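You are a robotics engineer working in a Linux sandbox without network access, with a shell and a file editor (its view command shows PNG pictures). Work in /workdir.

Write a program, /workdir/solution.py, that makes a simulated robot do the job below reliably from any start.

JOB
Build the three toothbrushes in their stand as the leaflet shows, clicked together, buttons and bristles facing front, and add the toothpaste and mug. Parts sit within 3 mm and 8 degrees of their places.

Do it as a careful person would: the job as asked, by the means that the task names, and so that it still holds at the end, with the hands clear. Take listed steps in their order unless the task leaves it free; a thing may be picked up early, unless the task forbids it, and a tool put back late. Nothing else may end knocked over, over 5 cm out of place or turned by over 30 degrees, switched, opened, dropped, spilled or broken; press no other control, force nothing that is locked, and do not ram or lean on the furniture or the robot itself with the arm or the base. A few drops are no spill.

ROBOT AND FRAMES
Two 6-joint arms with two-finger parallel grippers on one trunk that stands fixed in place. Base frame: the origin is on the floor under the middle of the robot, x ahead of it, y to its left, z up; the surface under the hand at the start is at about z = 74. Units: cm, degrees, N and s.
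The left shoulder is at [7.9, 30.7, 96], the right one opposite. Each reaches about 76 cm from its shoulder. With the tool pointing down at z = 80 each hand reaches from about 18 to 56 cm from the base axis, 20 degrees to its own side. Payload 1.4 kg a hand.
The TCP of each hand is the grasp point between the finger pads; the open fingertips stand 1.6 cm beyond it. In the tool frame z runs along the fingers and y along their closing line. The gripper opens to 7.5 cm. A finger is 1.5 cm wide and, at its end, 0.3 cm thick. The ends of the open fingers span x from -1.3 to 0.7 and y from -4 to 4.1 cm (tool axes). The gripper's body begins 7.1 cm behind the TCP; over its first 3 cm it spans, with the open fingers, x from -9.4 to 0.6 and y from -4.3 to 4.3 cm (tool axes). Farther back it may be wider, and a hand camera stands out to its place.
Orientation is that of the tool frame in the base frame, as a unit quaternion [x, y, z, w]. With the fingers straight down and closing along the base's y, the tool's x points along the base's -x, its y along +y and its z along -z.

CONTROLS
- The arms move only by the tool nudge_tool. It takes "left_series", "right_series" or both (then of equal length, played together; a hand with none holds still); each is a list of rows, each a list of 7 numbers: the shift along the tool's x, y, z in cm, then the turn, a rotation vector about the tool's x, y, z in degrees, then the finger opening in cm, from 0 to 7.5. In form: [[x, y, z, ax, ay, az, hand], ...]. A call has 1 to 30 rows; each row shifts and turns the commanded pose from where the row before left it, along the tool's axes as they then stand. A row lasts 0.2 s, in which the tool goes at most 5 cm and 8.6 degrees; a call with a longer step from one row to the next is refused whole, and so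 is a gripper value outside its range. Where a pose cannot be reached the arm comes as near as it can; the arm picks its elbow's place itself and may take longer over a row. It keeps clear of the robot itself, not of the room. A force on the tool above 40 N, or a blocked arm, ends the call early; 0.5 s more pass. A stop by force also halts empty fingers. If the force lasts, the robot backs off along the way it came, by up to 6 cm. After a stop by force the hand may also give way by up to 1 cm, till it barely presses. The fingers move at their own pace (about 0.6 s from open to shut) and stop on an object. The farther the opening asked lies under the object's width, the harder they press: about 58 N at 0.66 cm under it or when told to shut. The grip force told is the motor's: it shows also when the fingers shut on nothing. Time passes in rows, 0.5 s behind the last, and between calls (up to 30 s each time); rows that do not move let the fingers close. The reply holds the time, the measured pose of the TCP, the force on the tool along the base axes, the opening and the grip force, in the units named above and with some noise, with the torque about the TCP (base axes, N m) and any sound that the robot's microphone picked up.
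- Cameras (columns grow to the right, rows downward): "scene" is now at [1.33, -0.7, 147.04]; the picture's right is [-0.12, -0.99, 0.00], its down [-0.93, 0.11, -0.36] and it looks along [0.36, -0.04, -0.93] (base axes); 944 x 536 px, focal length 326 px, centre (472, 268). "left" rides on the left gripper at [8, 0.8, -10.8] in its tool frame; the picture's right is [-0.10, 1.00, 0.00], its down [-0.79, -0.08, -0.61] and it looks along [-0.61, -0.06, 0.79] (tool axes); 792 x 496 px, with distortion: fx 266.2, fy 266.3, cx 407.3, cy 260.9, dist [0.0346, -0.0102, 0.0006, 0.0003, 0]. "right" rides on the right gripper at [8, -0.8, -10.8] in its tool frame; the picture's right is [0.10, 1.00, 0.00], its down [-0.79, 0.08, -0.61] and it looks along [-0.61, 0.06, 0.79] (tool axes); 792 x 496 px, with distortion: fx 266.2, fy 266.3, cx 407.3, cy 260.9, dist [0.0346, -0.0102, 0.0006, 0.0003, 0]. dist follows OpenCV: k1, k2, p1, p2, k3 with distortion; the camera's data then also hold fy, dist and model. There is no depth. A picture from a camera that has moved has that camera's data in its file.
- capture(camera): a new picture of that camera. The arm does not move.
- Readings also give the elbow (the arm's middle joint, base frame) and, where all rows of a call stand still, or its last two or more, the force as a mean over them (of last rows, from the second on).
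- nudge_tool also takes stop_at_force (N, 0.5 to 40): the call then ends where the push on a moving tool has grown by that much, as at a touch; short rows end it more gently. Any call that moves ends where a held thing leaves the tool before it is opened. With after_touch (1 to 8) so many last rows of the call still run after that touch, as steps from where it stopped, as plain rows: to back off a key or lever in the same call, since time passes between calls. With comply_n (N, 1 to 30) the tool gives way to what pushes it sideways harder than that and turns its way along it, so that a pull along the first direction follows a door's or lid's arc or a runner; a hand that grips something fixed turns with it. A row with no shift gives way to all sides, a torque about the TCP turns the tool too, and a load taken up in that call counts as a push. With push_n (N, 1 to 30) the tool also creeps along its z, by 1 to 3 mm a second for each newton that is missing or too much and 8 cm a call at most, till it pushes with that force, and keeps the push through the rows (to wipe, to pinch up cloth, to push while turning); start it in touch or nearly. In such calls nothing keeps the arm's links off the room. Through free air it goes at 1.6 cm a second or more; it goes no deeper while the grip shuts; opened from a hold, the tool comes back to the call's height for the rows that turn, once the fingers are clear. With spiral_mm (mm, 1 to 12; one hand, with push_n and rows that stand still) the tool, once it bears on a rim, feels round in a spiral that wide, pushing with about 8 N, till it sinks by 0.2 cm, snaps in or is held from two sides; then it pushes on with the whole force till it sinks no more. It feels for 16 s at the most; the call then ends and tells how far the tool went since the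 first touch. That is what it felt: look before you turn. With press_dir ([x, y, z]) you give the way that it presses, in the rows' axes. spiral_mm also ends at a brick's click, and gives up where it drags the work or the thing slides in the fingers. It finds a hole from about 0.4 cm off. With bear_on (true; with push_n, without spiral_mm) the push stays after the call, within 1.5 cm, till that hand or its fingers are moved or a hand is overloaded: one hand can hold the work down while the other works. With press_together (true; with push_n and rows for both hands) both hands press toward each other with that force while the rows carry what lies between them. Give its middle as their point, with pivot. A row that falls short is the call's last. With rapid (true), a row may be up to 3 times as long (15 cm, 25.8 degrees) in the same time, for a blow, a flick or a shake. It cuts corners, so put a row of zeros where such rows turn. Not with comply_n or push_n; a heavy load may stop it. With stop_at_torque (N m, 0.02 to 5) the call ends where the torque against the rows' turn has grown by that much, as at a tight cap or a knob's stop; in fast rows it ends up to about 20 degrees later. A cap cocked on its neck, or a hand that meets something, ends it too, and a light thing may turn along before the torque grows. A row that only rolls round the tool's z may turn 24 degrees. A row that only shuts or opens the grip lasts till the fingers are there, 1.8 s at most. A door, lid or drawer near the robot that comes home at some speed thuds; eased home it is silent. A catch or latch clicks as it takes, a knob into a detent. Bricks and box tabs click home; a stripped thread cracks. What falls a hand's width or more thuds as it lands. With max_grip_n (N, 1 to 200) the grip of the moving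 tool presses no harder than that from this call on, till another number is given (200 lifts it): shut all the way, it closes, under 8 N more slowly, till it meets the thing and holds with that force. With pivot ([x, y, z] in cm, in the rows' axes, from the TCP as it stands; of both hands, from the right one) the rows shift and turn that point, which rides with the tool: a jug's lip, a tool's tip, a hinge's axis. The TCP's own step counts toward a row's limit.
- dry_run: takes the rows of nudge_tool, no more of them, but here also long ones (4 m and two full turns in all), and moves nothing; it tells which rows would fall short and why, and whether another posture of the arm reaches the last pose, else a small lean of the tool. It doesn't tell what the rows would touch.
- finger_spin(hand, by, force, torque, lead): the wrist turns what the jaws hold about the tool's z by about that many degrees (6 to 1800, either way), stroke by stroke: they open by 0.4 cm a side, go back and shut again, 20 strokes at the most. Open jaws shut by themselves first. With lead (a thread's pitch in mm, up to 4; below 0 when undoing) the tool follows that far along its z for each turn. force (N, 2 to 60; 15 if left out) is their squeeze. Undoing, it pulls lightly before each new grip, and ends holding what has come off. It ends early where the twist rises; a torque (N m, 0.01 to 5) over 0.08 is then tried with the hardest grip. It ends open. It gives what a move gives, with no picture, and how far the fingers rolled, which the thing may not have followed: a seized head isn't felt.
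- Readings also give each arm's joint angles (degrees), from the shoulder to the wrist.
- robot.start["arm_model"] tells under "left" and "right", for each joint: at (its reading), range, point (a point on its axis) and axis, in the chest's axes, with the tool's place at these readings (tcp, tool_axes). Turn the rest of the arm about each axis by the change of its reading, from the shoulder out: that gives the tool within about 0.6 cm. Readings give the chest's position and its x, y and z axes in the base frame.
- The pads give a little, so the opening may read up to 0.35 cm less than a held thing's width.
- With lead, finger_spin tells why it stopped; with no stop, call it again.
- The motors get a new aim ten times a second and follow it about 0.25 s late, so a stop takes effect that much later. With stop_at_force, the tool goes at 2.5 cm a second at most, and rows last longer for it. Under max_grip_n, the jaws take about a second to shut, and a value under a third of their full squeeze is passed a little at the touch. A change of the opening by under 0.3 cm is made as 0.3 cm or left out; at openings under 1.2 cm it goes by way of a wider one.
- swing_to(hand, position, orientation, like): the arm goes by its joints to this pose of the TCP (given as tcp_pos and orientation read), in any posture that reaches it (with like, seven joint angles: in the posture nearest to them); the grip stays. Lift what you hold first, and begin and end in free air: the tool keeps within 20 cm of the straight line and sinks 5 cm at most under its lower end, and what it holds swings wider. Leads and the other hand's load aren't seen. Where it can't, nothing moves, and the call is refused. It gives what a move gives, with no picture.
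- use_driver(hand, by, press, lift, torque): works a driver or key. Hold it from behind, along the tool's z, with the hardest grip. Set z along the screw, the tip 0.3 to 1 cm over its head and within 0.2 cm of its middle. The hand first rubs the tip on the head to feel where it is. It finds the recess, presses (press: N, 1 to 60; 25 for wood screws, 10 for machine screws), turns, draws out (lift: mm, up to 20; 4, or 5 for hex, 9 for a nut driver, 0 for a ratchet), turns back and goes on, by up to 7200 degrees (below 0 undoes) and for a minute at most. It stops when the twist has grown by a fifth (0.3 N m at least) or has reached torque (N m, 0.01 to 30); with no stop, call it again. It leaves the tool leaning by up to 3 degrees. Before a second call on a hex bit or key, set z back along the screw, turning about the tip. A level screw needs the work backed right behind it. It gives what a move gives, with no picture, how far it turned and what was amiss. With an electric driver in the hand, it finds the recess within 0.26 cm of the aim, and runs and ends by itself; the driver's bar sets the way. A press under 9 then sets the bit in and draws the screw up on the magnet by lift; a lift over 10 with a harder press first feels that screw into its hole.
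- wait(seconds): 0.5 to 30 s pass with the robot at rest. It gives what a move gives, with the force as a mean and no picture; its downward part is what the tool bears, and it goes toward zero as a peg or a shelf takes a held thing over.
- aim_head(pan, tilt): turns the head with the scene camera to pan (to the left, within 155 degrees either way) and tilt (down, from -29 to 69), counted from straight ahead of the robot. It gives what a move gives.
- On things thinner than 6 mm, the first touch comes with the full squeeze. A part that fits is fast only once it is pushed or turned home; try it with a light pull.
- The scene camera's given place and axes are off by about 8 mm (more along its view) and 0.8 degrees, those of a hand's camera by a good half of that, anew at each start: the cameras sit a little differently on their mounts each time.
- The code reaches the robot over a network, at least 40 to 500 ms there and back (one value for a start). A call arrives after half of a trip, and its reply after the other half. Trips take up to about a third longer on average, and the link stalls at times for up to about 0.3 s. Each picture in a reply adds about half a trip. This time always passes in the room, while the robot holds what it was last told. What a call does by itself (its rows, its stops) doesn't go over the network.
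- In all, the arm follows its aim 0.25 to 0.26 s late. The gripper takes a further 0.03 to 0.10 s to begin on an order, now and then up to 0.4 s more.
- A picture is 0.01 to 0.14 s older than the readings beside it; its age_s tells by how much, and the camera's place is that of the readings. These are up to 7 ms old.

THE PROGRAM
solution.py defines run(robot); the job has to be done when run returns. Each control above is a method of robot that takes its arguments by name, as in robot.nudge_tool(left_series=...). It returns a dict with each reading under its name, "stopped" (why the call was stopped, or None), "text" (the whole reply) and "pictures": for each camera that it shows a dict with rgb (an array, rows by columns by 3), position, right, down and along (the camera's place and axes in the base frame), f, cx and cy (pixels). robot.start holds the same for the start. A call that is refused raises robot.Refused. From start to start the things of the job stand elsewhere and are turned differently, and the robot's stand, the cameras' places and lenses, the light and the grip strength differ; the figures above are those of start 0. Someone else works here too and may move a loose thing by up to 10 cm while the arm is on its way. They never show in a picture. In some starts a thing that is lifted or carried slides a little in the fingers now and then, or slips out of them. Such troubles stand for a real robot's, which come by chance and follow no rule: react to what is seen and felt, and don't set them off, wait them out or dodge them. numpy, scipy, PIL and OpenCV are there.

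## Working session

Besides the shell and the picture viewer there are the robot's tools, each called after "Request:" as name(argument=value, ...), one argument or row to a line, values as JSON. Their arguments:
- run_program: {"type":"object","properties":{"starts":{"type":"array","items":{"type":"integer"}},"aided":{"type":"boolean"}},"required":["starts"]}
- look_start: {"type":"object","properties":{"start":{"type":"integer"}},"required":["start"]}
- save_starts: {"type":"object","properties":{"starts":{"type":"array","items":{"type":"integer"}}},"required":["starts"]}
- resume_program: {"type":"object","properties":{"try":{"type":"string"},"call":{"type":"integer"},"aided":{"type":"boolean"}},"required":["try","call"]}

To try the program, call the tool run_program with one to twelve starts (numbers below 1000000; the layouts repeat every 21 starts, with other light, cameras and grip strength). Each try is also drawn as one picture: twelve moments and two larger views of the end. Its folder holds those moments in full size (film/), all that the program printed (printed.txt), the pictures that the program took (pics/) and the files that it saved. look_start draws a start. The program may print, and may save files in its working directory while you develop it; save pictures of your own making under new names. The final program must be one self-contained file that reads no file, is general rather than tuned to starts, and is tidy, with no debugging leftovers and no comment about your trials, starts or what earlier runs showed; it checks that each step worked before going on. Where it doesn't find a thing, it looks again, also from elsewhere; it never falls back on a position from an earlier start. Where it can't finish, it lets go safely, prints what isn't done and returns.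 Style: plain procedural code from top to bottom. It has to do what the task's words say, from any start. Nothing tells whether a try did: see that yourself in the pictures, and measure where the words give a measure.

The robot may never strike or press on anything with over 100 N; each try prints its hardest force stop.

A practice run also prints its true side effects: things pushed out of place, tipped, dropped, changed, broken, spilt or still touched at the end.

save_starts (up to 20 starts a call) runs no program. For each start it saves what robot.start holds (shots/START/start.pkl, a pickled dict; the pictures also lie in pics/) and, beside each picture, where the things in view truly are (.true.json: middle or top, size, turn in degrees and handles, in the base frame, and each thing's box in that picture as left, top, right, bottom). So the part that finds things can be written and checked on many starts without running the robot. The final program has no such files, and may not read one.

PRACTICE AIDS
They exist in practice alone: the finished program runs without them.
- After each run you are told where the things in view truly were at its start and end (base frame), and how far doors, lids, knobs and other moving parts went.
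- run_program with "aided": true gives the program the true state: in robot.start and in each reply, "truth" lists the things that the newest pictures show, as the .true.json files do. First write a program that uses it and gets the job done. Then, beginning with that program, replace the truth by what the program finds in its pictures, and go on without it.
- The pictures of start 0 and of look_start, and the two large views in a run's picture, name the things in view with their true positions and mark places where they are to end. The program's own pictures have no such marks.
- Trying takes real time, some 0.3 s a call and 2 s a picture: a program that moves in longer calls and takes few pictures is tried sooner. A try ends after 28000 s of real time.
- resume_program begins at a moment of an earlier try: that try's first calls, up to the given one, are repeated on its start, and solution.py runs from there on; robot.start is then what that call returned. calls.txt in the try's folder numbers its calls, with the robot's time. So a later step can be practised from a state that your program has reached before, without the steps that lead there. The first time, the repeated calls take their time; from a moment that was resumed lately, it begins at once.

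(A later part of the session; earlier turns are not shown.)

```bash
cd /workdir/dev; cat src/00_head.py; cat /workdir/runs/047_start128/notes.txt | cut -c1-220 | tail -70
```

```text
"""Builds three toothbrushes in their stand and adds the toothpaste and the mug.

Units are cm, degrees and N. Poses are 4 x 4 matrices; a thing's own frame has its origin in
the middle of its foot, z up along its axis and its front toward -y.
"""
from itertools import product

import cv2
import numpy as np
from numpy.linalg import inv, norm
from scipy.ndimage import minimum_filter1d
from scipy.optimize import least_squares
from scipy.sparse.csgraph import dijkstra
from scipy.spatial import ConvexHull
from scipy.spatial.transform import Rotation

TABLE = 74.0

# The robot's body: the trunk's radius and two corners of the shelf that carries the arms.
TRUNK_RADIUS, SHELF = 11.0, np.array([[-50, -42.3, 0], [17.6, 42.3, 85.4]])

# The arms.
SIDE = {"left": 1, "right": -1}
ARM_BASE = {"left": np.array([6.0, 30, 96]), "right": np.array([6.0, -30, 96])}
UPPER_ARM, UPPER_ARM_RADIUS, FOREARM, WRIST_LINK = 26.4, 6.5, np.array([24.5, 0, 6]), 7.4
WRIST_CENTRE = np.array([-4.4, 0, -16.63])
FINGERS_DOWN = np.diag([-1.0, 1, -1, 1])
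JOINT_RANGE = np.array([[-110, -60, 22, -88, -88, -118], [110, 118, 155, 88, 88, 118]])
STIFFNESS = np.radians([75, 75, 75, 10, 10, 10])
FRICTION = np.array([0.15, 0.35, -0.3, 0.2, 0.2, 0.2])
MODEL_SPREAD = np.repeat([3.5, 3.5, 1.0, 1.0, 0.5, 0.5], 3)
TIP_BALLS = 10
PARKED = {"left": np.array([60.0, 0, 95, 80, 0, 0]), "right": np.array([-60.0, 0, 95, 80, 0, 0])}

# Colours: direction from grey in the plane of log(red / green) and log(blue / green), how far
# the direction may stray, and the least distance from grey.
HUES = {"teal": (183, 17, 0.35), "blue": (157, 16, 0.22), "purple": (59, 28, 0.3),
        "green": (228, 24, 0.3), "yellow": (277, 10, 0.55), "orange": (300, 12, 0.78)}
WOOD_TINT = np.array([0.29, -0.31])
EDGE_BLUR = 0.3

# The stand and what goes into it.
BRUSH_HOLES = {"teal": (-13.5, 0.4), "purple": (-7.2, 0.4), "orange": (-0.9, 0.4)}
TUBE_HOLE, MUG_HOLE = (5.4, 0.4), (12.5, 0.0)
STAND_TOP, BOARD_TOP = 2.8, 0.77
PEG_ROWS, PEG_PITCH = {"motor": 3.5, "head": -3.5}, 6.5
PEG_SIZES = {"motor": (0, 0, 1.65, 0.9), "head": (0, 0, 2.6, 0.25)}
SLABS = ("stand", "board", "block")
TURN_PERIOD = {"motor": 360, "head": 360, "tube": 180}
MARK_HEIGHTS = {"motor": 4.2, "head": 6.8, "tube": 11.0}

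# Each thing as a rounded box: half its length and width without the rounding, its height, the rounding.
SIZES = {"stand": (17, 4.25, 2.8, 0), "board": (9.35, 5.92, 0.8, 0), "block": (7.5, 2, 1.8, 0),
         "sleeve": (0, 0, 4.8, 1.2), "battery": (0, 0, 4.9, 0.7), "motor": (0, 0, 10.4, 1.25),
         "head": (0, 0.3, 7.5, 0.7), "mug": (0, 0, 8.5, 2.8), "tube": (0.7, 0, 12.6, 1.6),
         "leaflet": (21.5, 0.2, 30, 0)}
LEAFLET_LEAN = 24

# For each part: the height of the grip over its foot, its width there and the grip's force; then
# the height of its foot over the table where it is clear of its seat, where it meets the seat's
# rim, where it has surely entered, where the hand lets go and where it is home.
HANDLING = ("grip", "width", "force", "hover", "rim", "entered", "release", "home")
PARTS = {"sleeve": (3.7, 2.4, 200, 3.6, 2.8, 2.5, 1.2, 0.8),
         "battery": (4.1, 1.4, 200, 6.35, 5.56, 5.2, 3.6, 1.2),
         "motor": (5.4, 2.45, 200, 6.7, 5.56, 5.28, 4.8, 4.8),
         "head": (3.15, 1.05, 200, 16.0, 15.2, 14.9, 13.25, 13.25),
         "mug": (7.0, 5.6, 25, 3.6, 2.8, 2.3, 0.7, 0.8),
         "tube": (11.0, 1.2, 26, 3.6, 2.8, 1.85, 0.7, 0.8)}
GOES_ON = {"battery": "sleeve", "motor": "sleeve", "head": "motor"}
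STEPS = (["sleeve"], ["battery"], ["motor"], ["head"], ["tube"], ["mug"])

# Grips: the hand's pitch against a part's axis, and the heights at which a fallen part may be held.
PITCHES = (0, 10, 20, 30, 37, 44, 50, 54, 58, 62)
FALLEN_PITCHES = (52, 57, 62, 75, 90, 105, 120)
FALLEN_GRIPS = {"sleeve": (1.5, 2.5, 3.4), "battery": (1.5, 2.6, 3.6), "motor": (2, 3.5, 5, 6.5),
                "head": (1.2, 2.1, 3), "mug": (2.5, 4.5, 6.5), "tube": (1.5, 4, 5.5)}
LIFT, RELAY_COST, TUBE_SQUEEZE = 3.0, 5, 0.89

# How far a part may have slid down and swung in the fingers, and the spread around each guess.
SLIPS = [(0, 0), (0.7, 0), (1.4, 0), (2.1, 0), (0, 8), (0, -8), (0, 16), (0, -16), (0, 24), (0, -24)]
SLIP_SPREAD = (0.15, 0.15, 0.35, 3, 3, 1)
SWINGS, SWING_SPREAD = [(0, swing) for swing in range(-49, 50, 7)], (0.05, 0.15, 0.03, 2, 3, 0.3)

# Where a part is tried over its seat, round by round (along the hand's heading and across it),
# and the pushes that follow each other until it clicks.
FEELS = 0.17 * np.array([[(0, 0), (-1, 0), (1, 0), (-0.3, 0.9), (-0.3, -0.9)],
                         [(0, 0), (-2, 0), (2, 0), (-1.3, 1), (-1.3, -1)],
                         [(-0.5, 0), (-3, 0), (0.7, 1.1), (0.7, -1.1), (-2.3, 0)]]) - [0.09, 0]
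TUBE_FEELS = 0.1 * np.array([(-1, 0), (-4, 0), (2, 0), (-7, 0), (-2, 2), (-2, -2), (5, 0), (-1, 0)])[:, None]
PUSHES = (25, 33, 42, 50)

# A brush head that sinks this far under a light push is beside its shaft; other parts are well in.
DEEP = 1.35

# A part is given up after so many steps of work on it, or so many that led nowhere.
MOST_TRIES, MOST_STALLS = 30, 4
  SINK 95 1.6 aim [-0.07  0.06 -0.34] from [ 0.09 -0.17 -0.04] end [ 0.18  0.01 -0.1 ] 
@ (-0.25, 0) m 1.6 out [-0.01 -0.07 -0.35] swung before 1.2 pitch 52 w 4.06
  load 97 w 4.06 0.89 foot [-0.1  0.  -0. ] rot [-0.06  0.67  0.  ] |true [-0.2   0.03 -0.08] z78.2 t4 y-1
  seat 0.99 base [0.24 0.  ] foot [ 0.1  -0.29  1.29]
  load 99 w 4.06 0.87 0.29 0.25 0.36 0.31 0.87 0.87 0.88 0.87 0.87 0.88 0.45 0.48 0.34 0.34 0.33 foot [ 0. -0. -0.] rot [-0.06  0.06 -0.  ] |true [-0.16  0.19 -0.02] z78.1 t3 y-1
  seat 0.99 base [ 0.23 -0.08] foot [-0.    0.11  1.19]
  SINK 101 aim [-0.01  0.   -0.5 ] from [-0.04 -0.05  1.24] end [ 0.21  0.15 -0.09] 
  SINK 102 aim [-0.01  0.   -1.15] from [ 0.21  0.15 -0.09] end [ 0.3   0.07 -1.05] 
@ (-0.25, 0) m 0 IN  [ 0.05  0.06 -1.3 ] swung before -0.7 pitch 53 w 4.06
  load 104 w 4.06 0.82 0.26 0.25 0.36 0.38 0.85 0.82 0.83 0.82 0.79 0.72 0.36 0.37 0.35 0.36 0.38 foot [ 0.16 -0.    0.01] rot [ 0.09 -0.7  -0.  ] |true [-0.12  0.13  0.01] z78.9 t1 y-1
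  seat 1.00 base [ 0.24 -0.04] foot [-0.17  0.3   1.98]
  load 106 w 4.06 0.87 0.30 0.24 0.36 0.32 0.86 0.87 0.88 0.87 0.87 0.74 0.33 0.31 0.31 0.33 0.32 foot [ 0.05  0.01 -0.01] rot [ 0.06 -0.16 -0.  ] |true [-0.14  0.19 -0.05] z77.8 t3 y-1
  seat 0.99 base [ 0.23 -0.07] foot [-0.    0.09  0.9 ]
  SINK 108 1.0 aim [-0.01 -0.01 -0.07] from [-0.11 -0.04  0.62] end [-0.16 -0.13 -0.08] 
  SINK 109 1.0 aim [-0.01 -0.01 -0.38] from [-0.16 -0.13 -0.08] end [ 0.09 -0.06 -0.12] 
@ (-0.25, 0) m 1.0 out [-0.15 -0.06 -0.35] swung before 0.9 pitch 52 w 4.06
  load 111 w 4.06 0.85 0.29 0.25 0.37 0.36 0.90 0.86 0.85 0.85 0.84 0.83 0.38 0.35 0.44 0.42 0.41 foot [-0.11  0.01  0.  ] rot [0.04 0.75 0.01] |true [-0.21  0.06 -0.04] z79.1 t3 y-1
  seat 0.99 base [ 0.21 -0.04] foot [ 0.03 -0.15  2.21]
  load 113 w 4.06 0.87 0.33 0.26 0.37 0.36 0.90 0.88 0.88 0.87 0.87 0.69 0.37 0.37 0.38 0.36 0.37 foot [ 0.   -0.01 -0.  ] rot [-0.11  0.11  0.  ] |true [-0.16  0.12 -0.  ] z77.4 t3 y-1
  seat 0.98 base [ 0.19 -0.02] foot [-0.06 -0.11  0.46]
  SINK 115 aim [ 0.35  0.01 -0.51] from [ 0.25 -0.08  1.06] end [ 0.42  0.   -0.46] 
  SINK 116 aim [ 0.35  0.01 -1.16] from [ 0.42  0.   -0.46] end [ 0.33  0.03 -1.31] 
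@ (0.15, 0) m 0 IN  [ 0.12  0.01 -1.55] swung before -0.9 pitch 53 w 4.06
  load 118 w 4.06 0.83 0.30 0.25 0.38 0.35 0.85 0.85 0.85 0.84 0.83 0.82 0.43 0.40 0.31 0.30 0.32 foot [ 0.13 -0.01 -0.01] rot [-0.05 -0.73 -0.  ] |true [-0.17  0.15 -0.04] z78.4 t2 y0
  seat 0.99 base [ 0.25 -0.03] foot [0.03 0.18 1.5 ]
  load 120 w 4.06 0.90 foot [ 0.01  0.01 -0.  ] rot [0.07 0.02 0.  ] |true [-0.26  0.13 -0.03] z77.9 t3 y0
  seat 0.99 base [ 0.22 -0.02] foot [0.09 0.14 0.98]
  SINK 122 1.6 aim [ 0.37  0.02 -0.05] from [ 0.17 -0.09  0.63] end [ 0.2  -0.18 -0.17] 
  SINK 123 1.6 aim [ 0.37  0.02 -0.47] from [ 0.2  -0.18 -0.17] end [ 0.17 -0.16 -1.28] 
@ (0.15, 0) m 1.6 IN  [-0.06 -0.19 -1.53] swung before 0.7 pitch 51 w 4.06
  load 125 w 4.06 0.80 0.28 0.23 0.36 0.74 0.79 0.80 0.80 0.80 0.79 0.80 0.30 0.34 0.34 0.32 0.32 foot [ 0.32  0.02 -0.  ] rot [ 0.15 -1.72 -0.01] |true [-0.15  0.07  0.02] z79.2 t2 y0
  seat 1.00 base [ 0.21 -0.03] foot [0.08 0.35 2.25]
  load 127 w 4.06 0.80 0.30 0.23 0.38 0.38 0.85 0.83 0.81 0.81 0.80 0.78 0.51 0.32 0.32 0.31 0.29 foot [ 0.06 -0.02 -0.02] rot [-0.24 -0.31 -0.  ] |true [-0.18 -0.03 -0.07] z77.8 t3 y0
  seat 0.99 base [0.18 0.12] foot [0.08 0.14 0.87]
  SINK 129 1.0 aim [ 0.32  0.09 -0.03] from [0.32 0.2  0.88] end [ 0.3  -0.01 -0.62] 
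  SINK 130 1.0 aim [ 0.32  0.1  -0.92] from [ 0.3  -0.01 -0.62] end [ 0.19 -0.21 -1.43] 
@ (0.15, 0) m 1.0 IN  [ 0.01 -0.31 -1.7 ] swung before 2.0 pitch 49 w 4.06
  load 132 w 4.06 0.85 0.32 0.24 0.37 0.59 0.83 0.82 0.83 0.83 0.83 0.83 0.29 0.30 0.29 0.32 0.31 foot [0.36 0.   0.02] rot [ 0.02 -1.79  0.  ] |true [-0.15  0.08 -0.04] z78.7 t2 y0
  seat 1.00 base [ 0.25 -0.05] foot [0.25 0.27 1.75]
  load 134 w 4.06 0.90 foot [0.01 0.01 0.01] rot [0.12 0.13 0.  ] |true [-0.18  0.13 -0.  ] z77.7 t3 y0
  seat 1.00 base [ 0.2  -0.02] foot [ 0.12 -0.05  0.77]
  SINK 136 aim [ 0.17  0.01 -0.49] from [ 0.1  -0.09  1.18] end [ 0.41 -0.15 -0.64] 
  SINK 137 aim [ 0.17  0.01 -1.14] from [ 0.41 -0.15 -0.64] end [ 0.4   0.1  -0.96] 
@ (-0.05, 0) m 0 IN  [ 0.17  0.08 -1.22] swung before 1.7 pitch 48 w 4.06
  load 139 w 4.06 0.82 0.33 0.23 0.39 0.38 0.84 0.82 0.81 0.82 0.82 0.80 0.53 0.31 0.31 0.33 0.31 foot [ 0.17 -0.02 -0.  ] rot [-0.14 -0.85 -0.01] |true [-0.19 -0.03 -0.06] z78.8 t2 y1
  seat 1.00 base [0.21 0.04] foot [-0.07  0.44  1.83]
  load 141 w 4.06 0.89 foot [ 0.02  0.   -0.  ] rot [ 0.03  0.01 -0.  ] |true [-0.18  0.05  0.03] z77.5 t3 y0
  seat 0.98 base [0.21 0.01] foot [ 0.09 -0.08  0.55]
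  SINK 143 1.0 aim [ 0.14  0.07 -0.07] from [0.17 0.21 0.95] end [ 0.04 -0.31 -0.08] 
  SINK 144 1.0 aim [ 0.15  0.07 -0.38] from [ 0.04 -0.31 -0.08] end [ 0.2  -0.06 -0.7 ] 
  SINK 145 1.0 aim [ 0.15  0.07 -1.  ] from [ 0.2  -0.06 -0.7 ] end [-0.09 -0.08 -1.66] 
@ (-0.05, 0) m 1.0 IN  [-0.3  -0.15 -1.88] swung before 0.8 pitch 47 w 4.06
  load 147 w 4.06 0.91 foot [ 0.48 -0.01  0.01] rot [-0.02 -2.56  0.  ] |true [-0.15  0.12  0.01] z78.8 t1 y0
  seat 0.99 base [ 0.2  -0.05] foot [0.16 0.09 1.87]
  load 149 w 4.06 0.88 foot [ 0.02  0.   -0.01] rot [ 0.04 -0.09 -0.  ] |true [-0.17  0.    0.05] z78.0 t3 y0
  seat 0.99 base [0.2  0.04] foot [0.09 0.2  1.06]
  SINK 151 1.6 aim [ 0.14  0.04 -0.09] from [0.18 0.14 1.3 ] end [ 0.17 -0.09 -0.22] 
  SINK 152 1.6 aim [ 0.14  0.04 -0.52] from [ 0.17 -0.09 -0.22] end [-0.06 -0.02 -1.48] 
@ (-0.05, 0) m 1.6 IN  [-0.26 -0.07 -1.69] swung before 2.6 pitch 44 w 3.65
   # 153 TEXT ['stopped in row 1 (right hand): the held thing left the tool; the commanded pose is now the measured one']
  END True placed False
  SEARCH tube.b
  RELOCATE 159 tube.b True [67.04 -9.16 80.3 ] tilt 0 to -79 |true [-0.88  0.21  0.8 ] z74.8 t0 y1
  INSPECT 164 tube.b True [65.94 -8.88 81.1 ] tilt 0 to 0 |true [ 0.23 -0.06  0.  ] z74.8 t0 y1
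  turn 167 tube.b off 27.2 doubt 4.3 |true [ 0.23 -0.06  0.  ] z74.8 t0 y1
  turn 169 tube.b off -153.0 doubt 2.0 |true [ 0.23 -0.06  0.  ] z74.8 t0 y1
  TURN 169 tube.b doubt 1.8 |true [ 0.23 -0.06  0.  ] z74.8 t0 y1
  STALL tube.b 1
  STALL tube.b 1
real 532 cpu 58
```

```bash
cd /workdir/dev; cat src/75_survey.py src/70_sight.py
```

```text
# ---------------------------------------------------------------- keeping track of things

def move_slab(world, slab, pose):
    """Gives the stand, the board or the block a new pose, along with the parts on it."""
    for thing in world["parts"]:
        if thing["pose"] is not None and dict(stand=thing["placed"], board=thing["pegged"]).get(slab["kind"]):
            thing["pose"] = pose @ inv(slab["pose"]) @ thing["pose"]
    slab["pose"] = pose


def gone(world, view, thing):
    """Whether the head's picture has a thing's place in plain view, and the thing isn't there."""
    whole = outline(view, thing["shape"], thing["pose"], (), 1.5)
    line = outline(view, thing["shape"], thing["pose"], in_the_way(world, view, thing), 1.5)
    if len(line["points"]) < max(8, 0.7 * len(whole["points"])):
        return False
    return sweep(view, line, 4, 1, 1.2)[1] < 0.22


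def relocate(world, view, thing):
    """Looks all over a picture for a part that isn't where it was. Returns whether it is found."""
    pose = find_loose(world, view, thing)
    if pose is not None:
        thing.update(pose=pose, rough=True)
    return pose is not None


def survey(world):
    """Checks with the head's camera that everything is still in its place, and looks for what is not.

    A part that seems gone from its seat first gets a closer look there.
    """
    view, held = scene_view(world), [arm["load"][0] for arm in world["arms"] if arm["load"]]
    lost = [thing for thing in others(world, world["leaflet"], *held)
            if not thing["rough"] and gone(world, view, thing)]
    if not lost:
        return
    make_room(world)
    view = scene_view(world)
    for thing in lost:
        if not gone(world, view, thing):
            continue
        if thing["kind"] in PARTS:
            if not thing["placed"]:
                relocate(world, view, thing)
            thing.update(placed=False, rough=True)
        elif (pose := find_slab(view, thing, others(world, thing, *world["parts"]))) is not None:
            turn = wrap(yaw_of(pose) - yaw_of(thing["pose"]), 180)
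            move_slab(world, thing, upright(pose[:3, 3], yaw_of(thing["pose"]) + turn))


def in_sleeve(world, view, battery):
    """Whether a hand's picture shows a battery right down in its sleeve.

    Its grey end then stands out of the sleeve and leaves no dark mouth, and no green shows over it.
    """
    sleeve, end = base_of(world, battery), solid(lathe([(4.76, 0.695), (5.26, 0.695)]), "white")
    seat, blockers = seat_of(world, sleeve), in_the_way(world, view, sleeve, battery)
    empty, full = (best_fit(fit(view, shape, seat, [0.3, 0.3, 0.12, 0.3, 0.3, 0.01], search, blockers)
                            for search in (0, 1)) for shape in (sleeve["shape"], [*sleeve["shape"][:2], end]))
    best = best_fit([empty, full])
    rings = carry(best["pose"], lathe([(4.76, 0.35), (4.76, 0.86)])).reshape(2, -1, 3)
    mouth, rim = np.median(sample(view["rgb"], project(view, rings)), axis=(1, 2)) + 4
    return (best["share"] > 0.33 and full["share"] - empty["share"] + 0.3 * max(np.log(mouth / rim), -1) > -0.13
            and colour_along(view, best["pose"], (5.7, 6.4), battery["colour"]) < 0.5)


def look_for(world, thing):
    """Looks for a part whose place is unknown: with the head, then with the hands, place by place.

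    A battery that was last seen near its sleeve may have dropped into it.
    """
    seat, views = seat_of(world, thing), []
    while thing["kind"] == "battery" and norm(thing["last_seen"][:2] - seat[:2, 3]) < 4 and len(views) < 2:
        views.append(look_at(world, thing, seat[:3, 3] + [0, 0, 4.5], 5, (15, 30, 45), views))
        if views[-1] is None:
            break
        if in_sleeve(world, views[-1], thing):
            thing.update(pose=seat, rough=False)
            return True
    make_room(world)
    if relocate(world, scene_view(world), thing):
        return True
    places = table_grid((36, 61), (-45, 46), 22.0).reshape(-1, 3)
    for place in sorted(places, key=lambda place: norm(place - thing["last_seen"])):
        view = look_at(world, thing, place, 22, (0, 15, 30, 45), [], (0, 60, -60)[thing["stalls"] % 3])
        if view is not None and relocate(world, view, thing):
            return True
    return False


def look_at(world, thing, point, distance, pitches, views, heading=None):
    """A hand's picture of a point from a side that the views haven't had, or along a heading; or None."""
    turn, pitch = np.reshape(np.meshgrid(range(-180, 180, 15), pitches), (2, -1))
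    tool = hand_pose(np.zeros(3), turn, pitch) @ shift([0, 0, -distance])
    grips = dict(tool=tool, clear=tool, opening=np.full(len(turn), 7.3), width=np.full(len(turn), 7.3))
    costs = grip_costs(world, thing, shift([point]), grips, 0)
    for number, arm in enumerate(world["arms"]):
        for view in views:
            unlike = norm(unit((tool @ arm["mount"])[:, :3, 3]) - unit(view["pose"][:3, 3] - point), axis=1)
            costs[0, number] += 6 * np.exp(-(unlike / 0.7) ** 2) + (view["hand"] != arm["hand"])
    if heading is not None:
        costs += (wrap(turn - heading) / 25) ** 2
    leg = cheapest(world, costs, grips)
    if leg is None:
        return None
    make_room(world, leg["arm"])
    travel(world, leg["arm"], joints_for(leg["arm"], shift(point) @ leg["tool"]), leg["opening"])
    return look(leg["arm"])


def fit_views(world, views, thing, pose):
    """Fits a part to pictures from several sides at once. Returns how well it fits, and its pose."""
    spread = np.array([1.0, 1.0, 0.8, 8, 8, 8] if tilt_of(pose) > 1 else [1.0, 1.0, 0.8, 3, 3, 0.01])
    prior, camera_doubt = np.diag(spread ** -2), np.diag(np.repeat([0.12, 0.5], 3) ** 2)
    for search in (2.0, 0.7):
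        frame, firm, pull = shift(middle_of(thing, pose)), prior, np.zeros(6)
        for view in views:
            seen = fit(view, thing["shape"], pose, spread, search, in_the_way(world, view, thing), frame)
            if seen["share"] > 0.35:
                trust = inv(np.eye(6) + seen["firm"] @ camera_doubt)
                firm = firm + trust @ seen["firm"]
                pull = pull + trust @ (seen["firm"] + prior) @ step_between(frame, seen["pose"] @ inv(pose) @ frame)
        pose = frame @ motion(np.linalg.solve(firm, pull)) @ inv(frame) @ pose
    fits = [fit(view, thing["shape"], pose, [0.15, 0.15, 0.15, 1, 1, 1], 0.3, in_the_way(world, view, thing), frame)
            for view in views]
    return np.mean([seen["share"] * shows_colour(world, view, thing, pose) for view, seen in zip(views, fits)]), pose


def come_to_rest(world, thing, pose):
    """A measured pose, set upright or level and onto what the part rests on, as far as it is nearly so."""
    (_, _, length, radius), middle = SIZES[thing["kind"]], middle_of(thing, pose)
    if tilt_of(pose) <= 12:
        pose = upright(middle - [0, 0, length / 2], yaw_of(pose))
    elif abs(tilt_of(pose) - 90) < 8 and thing["kind"] not in ("head", "tube"):
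        pose = lying(thing, middle - [0, 0, radius], np.degrees(np.arctan2(pose[1, 2], pose[0, 2])), underside(pose))
    height = lowest_point(thing, pose) - TABLE
    gap = min(height - floors_at(world, thing, middle), key=abs)
    return lifted(pose, -gap) if abs(gap) < 0.6 or height < 0 else pose


def inspect(world, thing):
    """Looks at a part from two sides to learn just how it stands or lies. Returns whether it is there."""
    views, before = [], thing["pose"]
    guesses = [before] + [seat_of(world, thing)] * int(norm((before - seat_of(world, thing))[:2, 3]) < 8)
    for _ in range(2):
        view = look_at(world, thing, middle_of(thing), 6 + SIZES[thing["kind"]][2] / 2, (0, 15, 30, 45, 55), views)
        if view is None:
            break
        views.append(view)
        guesses += [pose for pose in guess_poses(world, view, thing) if norm((pose - before)[:2, 3]) < 18][:5]
    rolls = (0, 90, 180, 270) if thing["kind"] == "head" else (0,)
    fits = [fit_views(world, views, thing, pose @ spin(2, roll)) for pose in guesses for roll in rolls if views]
    share, pose = max(fits, key=lambda result: result[0], default=(0, None))
    if share < 0.35:
        thing.update(pose=None, last_seen=before[:3, 3], pegged=False)
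        return False
    if thing["pegged"] and norm((pose - before)[:3, 3]) < 1:
        thing.update(pose=before, rough=False)
    else:
        thing.update(pose=come_to_rest(world, thing, pose), rough=False, pegged=False, yaw_doubt=180)
    return True


def see_turn(world, view, thing):
    """Which way a standing part faces, by its button, bristles or crimp in a hand's picture.

    Returns the turn and its doubt, or None.
    """
    blockers, body, mark = in_the_way(world, view, thing), thing["shape"][:-1], thing["shape"][-1:]
    if thing["kind"] == "tube":
        body, mark = mark, body
    pose = fit(view, body, thing["pose"], [0.4, 0.4, 0.12, 0.3, 0.3, 0.01], 1.0, blockers)["pose"]
    best = (0.3, None)
    for turned in pose @ spin(2, np.arange(0, TURN_PERIOD[thing["kind"]], 8)):
        line = outline(view, mark, turned, [*blockers, (pose, body)], 1.5)
        if len(line["points"]) > 20:
            best = max(best, (sweep(view, line, 1)[1], turned), key=lambda option: option[0])
    if best[1] is None:
        return None
    spread = np.array([0.1, 0.1, 0.12, 0.3, 0.3, 8])
    seen = fit(view, thing["shape"], best[1], spread, 0, blockers)
    return (yaw_of(seen["pose"]), 1 + 2 * narrowed(spread, seen)[5]) if seen["share"] > 0.55 else None


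def find_turn(world, thing):
    """Looks at a standing part from one side after another until its turn is known. Returns whether it is.

    Readings that agree are averaged; those that don't count against them.
    """
    kind, place, views, readings = thing["kind"], thing["pose"][:3, 3], [], []
    while thing["yaw_doubt"] > 3 and len(views) < 6:
        facing = yaw_of(thing["pose"]) + 90 if readings and kind == "motor" else None
        view = look_at(world, thing, place + [0, 0, MARK_HEIGHTS[kind]], 5,
                       (0, 15, 30, 45, 55) if kind == "tube" else (15, 25, 35, 45, 55), views, facing)
        if view is None:
            break
        views.append(view)
        readings += filter(None, [see_turn(world, view, thing)])
        if readings:
            yaws, doubts = np.transpose(readings)
            offsets, weights = wrap(yaws - yaws[:, None], TURN_PERIOD[kind]), doubts ** -2
            votes = (abs(offsets) < 10) * weights
            best = votes.sum(1).argmax()
            thing.update(pose=upright(place, yaws[best] + np.average(offsets[best], weights=votes[best])),
                         yaw_doubt=max(2 * votes[best].sum() - weights.sum(), 1e-4) ** -0.5)
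    return thing["yaw_doubt"] < 6


def see_part(world, view, thing, search, by_colour=True):
    """Fits a part that stands or lies near its known pose to a hand's picture. Returns whether it is there.

    Its size in the picture tells little about its distance, so a fit that leaves its height counts less.
    """
    yaw = 3 if fallen(thing) else min(thing["yaw_doubt"], 10) if thing["kind"] in TURN_PERIOD else 0.01
    blockers, best = in_the_way(world, view, thing), dict(share=0.55)
    for reach, height in ((0, 0.12), (search, 0.12), (search, 0.02)):
        spread = np.array([search / 3, search / 3, height, 0.3, 0.3, yaw])
        seen = fit(view, thing["shape"], thing["pose"], spread, reach, blockers, shift(middle_of(thing)))
        seen["share"] -= max(abs((seen["pose"] - thing["pose"])[2, 3]) - 0.3, 0)
        if seen["share"] > best["share"] and (not by_colour or shows_colour(world, view, thing, seen["pose"])):
            best = dict(seen, doubt=1 + 2 * narrowed(spread, seen)[5])
    if "pose" in best:
        thing.update(pose=best["pose"], yaw_doubt=min(thing["yaw_doubt"], best["doubt"]))
    return "pose" in best


def shows_colour(world, view, thing, pose):
    """Whether a picture has a part's colour where that would be in view with the part at a pose."""
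    own = [piece for piece in thing["shape"] if piece["colour"] == thing["colour"]]
    rest = [piece for piece in thing["shape"] if piece["colour"] != thing["colour"]]
    points = np.concatenate([np.linspace(piece["middle"], piece["points"][::3], 5, endpoint=False) for piece in own], 1)
    points = carry(pose, points.reshape(-1, 3))
    pixels, blockers = project(view, points), [(pose, rest), *in_the_way(world, view, thing)]
    shown = in_picture(view, pixels) & ~hidden(view["pose"][:3, 3], points, blockers)
    return likeness(sample(view["rgb"], pixels[None]), thing["colour"], view["wood"])[0] @ shown > 0.2 * shown.sum()


def see_board(world, view):
    """Sharpens the board's pose, and with it the poses of the parts on its pegs. Returns whether it is seen."""
    board = world["board"]
    seen = fit(view, board["shape"], board["pose"], [0.7, 0.7, 0.2, 0.3, 0.3, 2], 1.5, in_the_way(world, view))
    if seen["share"] < 0.5 or seen["count"] < 50:
        return False
    board["pose"] = upright([*seen["pose"][:2, 3], TABLE], yaw_of(seen["pose"]))
    for thing in world["parts"]:
        if thing["pegged"] and thing["pose"] is not None:
            pegs = pegs_of(board["pose"], thing["kind"])
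            thing["pose"] = pegs[norm((pegs - thing["pose"])[:, :3, 3], axis=1).argmin()]
    return True


def see_askew(world, view, head):
    """By how many degrees a head on its motor unit is off the front, or None if the picture doesn't tell."""
    spread, pose = np.array([0.3, 0.3, 0.3, 0.5, 0.5, 10]), head["pose"]
    for search in (1.0, 0):
        seen = fit(view, head["shape"], pose, spread, search, in_the_way(world, view, head), pose @ shift([0, 0, 5]))
        pose = seen["pose"]
    return yaw_of(inv(head["pose"]) @ pose) if seen["share"] > 0.72 and narrowed(spread, seen)[5] < 2 else None
# ---------------------------------------------------------------- the hands' cameras

def travel(world, arm, goal, opening=None, settle=False):
    """Moves to a set of joint readings, around whatever is in the way. Returns whether it got there.

    The arm slows down near things, and settles before it enters a narrow place. After a stop it
    tries a way with more room.
    """
    opening = arm["opening"] if opening is None else opening
    for wanted in (3.5, 6, 9):
        if arm["load"] and arm["width"] < 0.4:
            break
        if arm["adrift"]:
            anchor(arm)
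        way, gaps = route(world, arm, goal, opening, wanted)
        strides = np.clip(minimum_filter1d(gaps, 5), 1, 3 if arm["load"] else 4)
        halt = np.flatnonzero(gaps > 2.5).max(initial=0) * (gaps[-1] < 1.5)
        if halt and not glide(arm, way[:halt], strides[:halt], opening, True):
            continue
        if glide(arm, way[halt:], strides[halt:], opening, settle):
            return True
    return False


def make_room(world, working=None):
    """Parks the arms, but for one that is to work."""
    for arm in world["arms"]:
        if arm is not working and abs(arm["joints"] - PARKED[arm["hand"]]).max() > 4:
            travel(world, arm, PARKED[arm["hand"]])


def look(arm):
    """A picture of a hand's camera, placed by the arm's model."""
    picture = arm["robot"].capture(camera=arm["hand"])["pictures"][arm["hand"]]
    arm["joints"] = solve_joints(arm["hand"], camera_pose(picture) @ inv(arm["told_mount"]))
    view = make_view(picture, tool_at(arm) @ arm["mount"])
    view.update(hand=arm["hand"], wood=arm["wood"], tool=tool_at(arm), robot=[(tool_at(arm), hand_shape(arm["width"]))])
    return view


def camera_spread(arm, joints):
    """How unsure the model leaves the camera's pose, along the camera's axes."""
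    camera = tool_at(arm, joints) @ arm["mount"]
    rows = slopes(lambda model: step_between(camera, tool_at(arm, joints, model) @ arm["mount"]), arm["model"])[1]
    return np.sqrt(((rows @ arm["doubt"]) * rows).sum(-1))


def see_stand(world, arm, view):
    """Fits the stand to a hand's picture. Each good fit is kept for the arm's model."""
    stand = world["stand"]
    blockers = in_the_way(world, view, stand, world["block"], world["leaflet"])
    spread = 1.5 * camera_spread(arm, arm["joints"]) + np.repeat([0.3, 0.5], 3)
    search = spread[:2].max() + np.radians(spread[3:5].max()) * norm(stand["pose"][:3, 3] - view["pose"][:3, 3])
    best = dict(share=0)
    for depth, roll in ((0, 0), (0, 1), (0, -1), (1, 0), (-1, 0), (1, 1), (-1, -1), (1, -1), (-1, 1)):
        guess = view["pose"] @ motion(spread * [0, 0, depth, 0, 0, roll]) @ inv(view["pose"]) @ stand["pose"]
        best = best_fit([best, fit(view, stand["shape"], guess, spread, search, blockers, view["pose"])])
        if best["share"] > 0.72:
            break
    if best["share"] < 0.5 or best["count"] < 40:
        return None
    scatter = inv(best["firm"] + np.diag(0.1 / spread ** 2)) + np.diag(np.repeat([0.06, 0.12], 3) ** 2)
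    camera = stand["pose"] @ inv(best["pose"]) @ view["pose"]
    arm["sights"].append((arm["joints"], camera, np.linalg.cholesky(inv(scatter)).T))
    return best["pose"]


def refit_model(arm):
    """Fits the arm's errors to all the pictures of the stand that its camera has taken."""
    joints, cameras, weights = map(np.array, zip(*arm["sights"]))

    def misses(model):
        steps = step_between(cameras, tool_at(arm, joints, model) @ arm["mount"])
        return np.r_[np.einsum("nij,nj->ni", weights, steps).ravel(), model / MODEL_SPREAD]

    solution = least_squares(misses, arm["model"], loss="soft_l1", f_scale=2)
    arm["model"], arm["doubt"] = solution.x, inv(solution.jac.T @ solution.jac)


def refit_mount(arm, views):
    """Finds where the camera sits on the hand, from the fingers in its pictures."""
    for search in (1.3, 0):
        firm, pull = np.diag([6.0] * 3), 6.0 * (arm["mount"] - arm["told_mount"])[:3, 3]
        for view in views:
            seen = fit(dict(view, pose=arm["mount"]), view["robot"][0][1], np.eye(4), [1] * 3 + [0.001] * 3, search)
            if seen["share"] > 0.7:
                firm, pull = firm + seen["firm"][:3, :3], pull + seen["firm"][:3, :3] @ seen["pose"][:3, 3]
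        arm["mount"] = shift(-np.linalg.solve(firm, pull)) @ arm["mount"]


def outlooks(arm, target, points):
    """Joint readings, over the arm's part of the table, at which its camera has the points in view."""
    side = SIDE[arm["hand"]]
    heading, reach, height, turn, pitch = np.reshape(np.meshgrid(
        range(-60, 21, 16), (26, 34, 42, 50, 58), (88, 94, 100, 106), (-40, -20, 0, 20, 40), (0, 15, 30, 45)), (5, -1))
    angle = np.radians(side * heading)
    places = np.c_[ARM_BASE[arm["hand"]][:2] + reach[:, None] * np.c_[np.cos(angle), np.sin(angle)], height]
    tools = hand_pose(places, np.degrees(np.arctan2(*(target[:2] - places[:, :2]).T[::-1])) + turn, pitch)
    local = carry(inv(tools @ arm["mount"]), points)
    across, down = np.moveaxis(local[..., :2] / np.maximum(local[..., 2:], 0.01), -1, 0)
    in_view = (abs(across) < 1.2) & (down > -0.8) & (down < -0.05 + 0.3 * np.maximum(abs(across) - 0.3, 0))
    joints = joints_for(arm, tools)
    chosen = (joint_room(joints) > 12) & (abs(joints[:, 0]) < 62) & (in_view.mean(1) > 0.75)
    return joints[chosen], norm(local[chosen], axis=-1).mean(1)


def calibrate(world, arm):
    """Looks at the stand from several sides, to learn where this arm's hand and camera truly are."""
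    stand, views, woods = world["stand"]["pose"], [], []
    points = carry(stand, box(np.linspace(-16, 16, 5), (-4, 4), (STAND_TOP,)))
    for number in range(12):
        joints, distances = outlooks(arm, stand[:3, 3], points)
        spread = camera_spread(arm, joints)
        doubt = norm(spread * np.repeat([1, 0.25], 3), axis=1)
        spare = clearance(arm, joints, hand_balls(7.5), others(world)).min(1) - 2.5 - 1.5 * doubt
        worth = np.log(doubt) - distances / (50 if arm["sights"] else 10) + 3 * np.minimum(spare, 0)
        for view in views:
            worth -= np.exp(-(norm(joints - view["joints"], axis=1) / 25) ** 2)
        travel(world, arm, joints[worth.argmax()], (5.5, 2.5)[number % 2])
        view = look(arm)
        woods.append(wood_colour(view))
        view["joints"], view["wood"] = arm["joints"], np.nanmedian(woods, axis=0)
        arm["wood"] = view["wood"]
        views.append(view)
        if see_stand(world, arm, view) is not None:
            refit_model(arm)
        if len(arm["sights"]) >= 7:
            break
    if len(arm["sights"]) >= 4:
        refit_mount(arm, views)
        refit_model(arm)
        arm["ready"] = True
```

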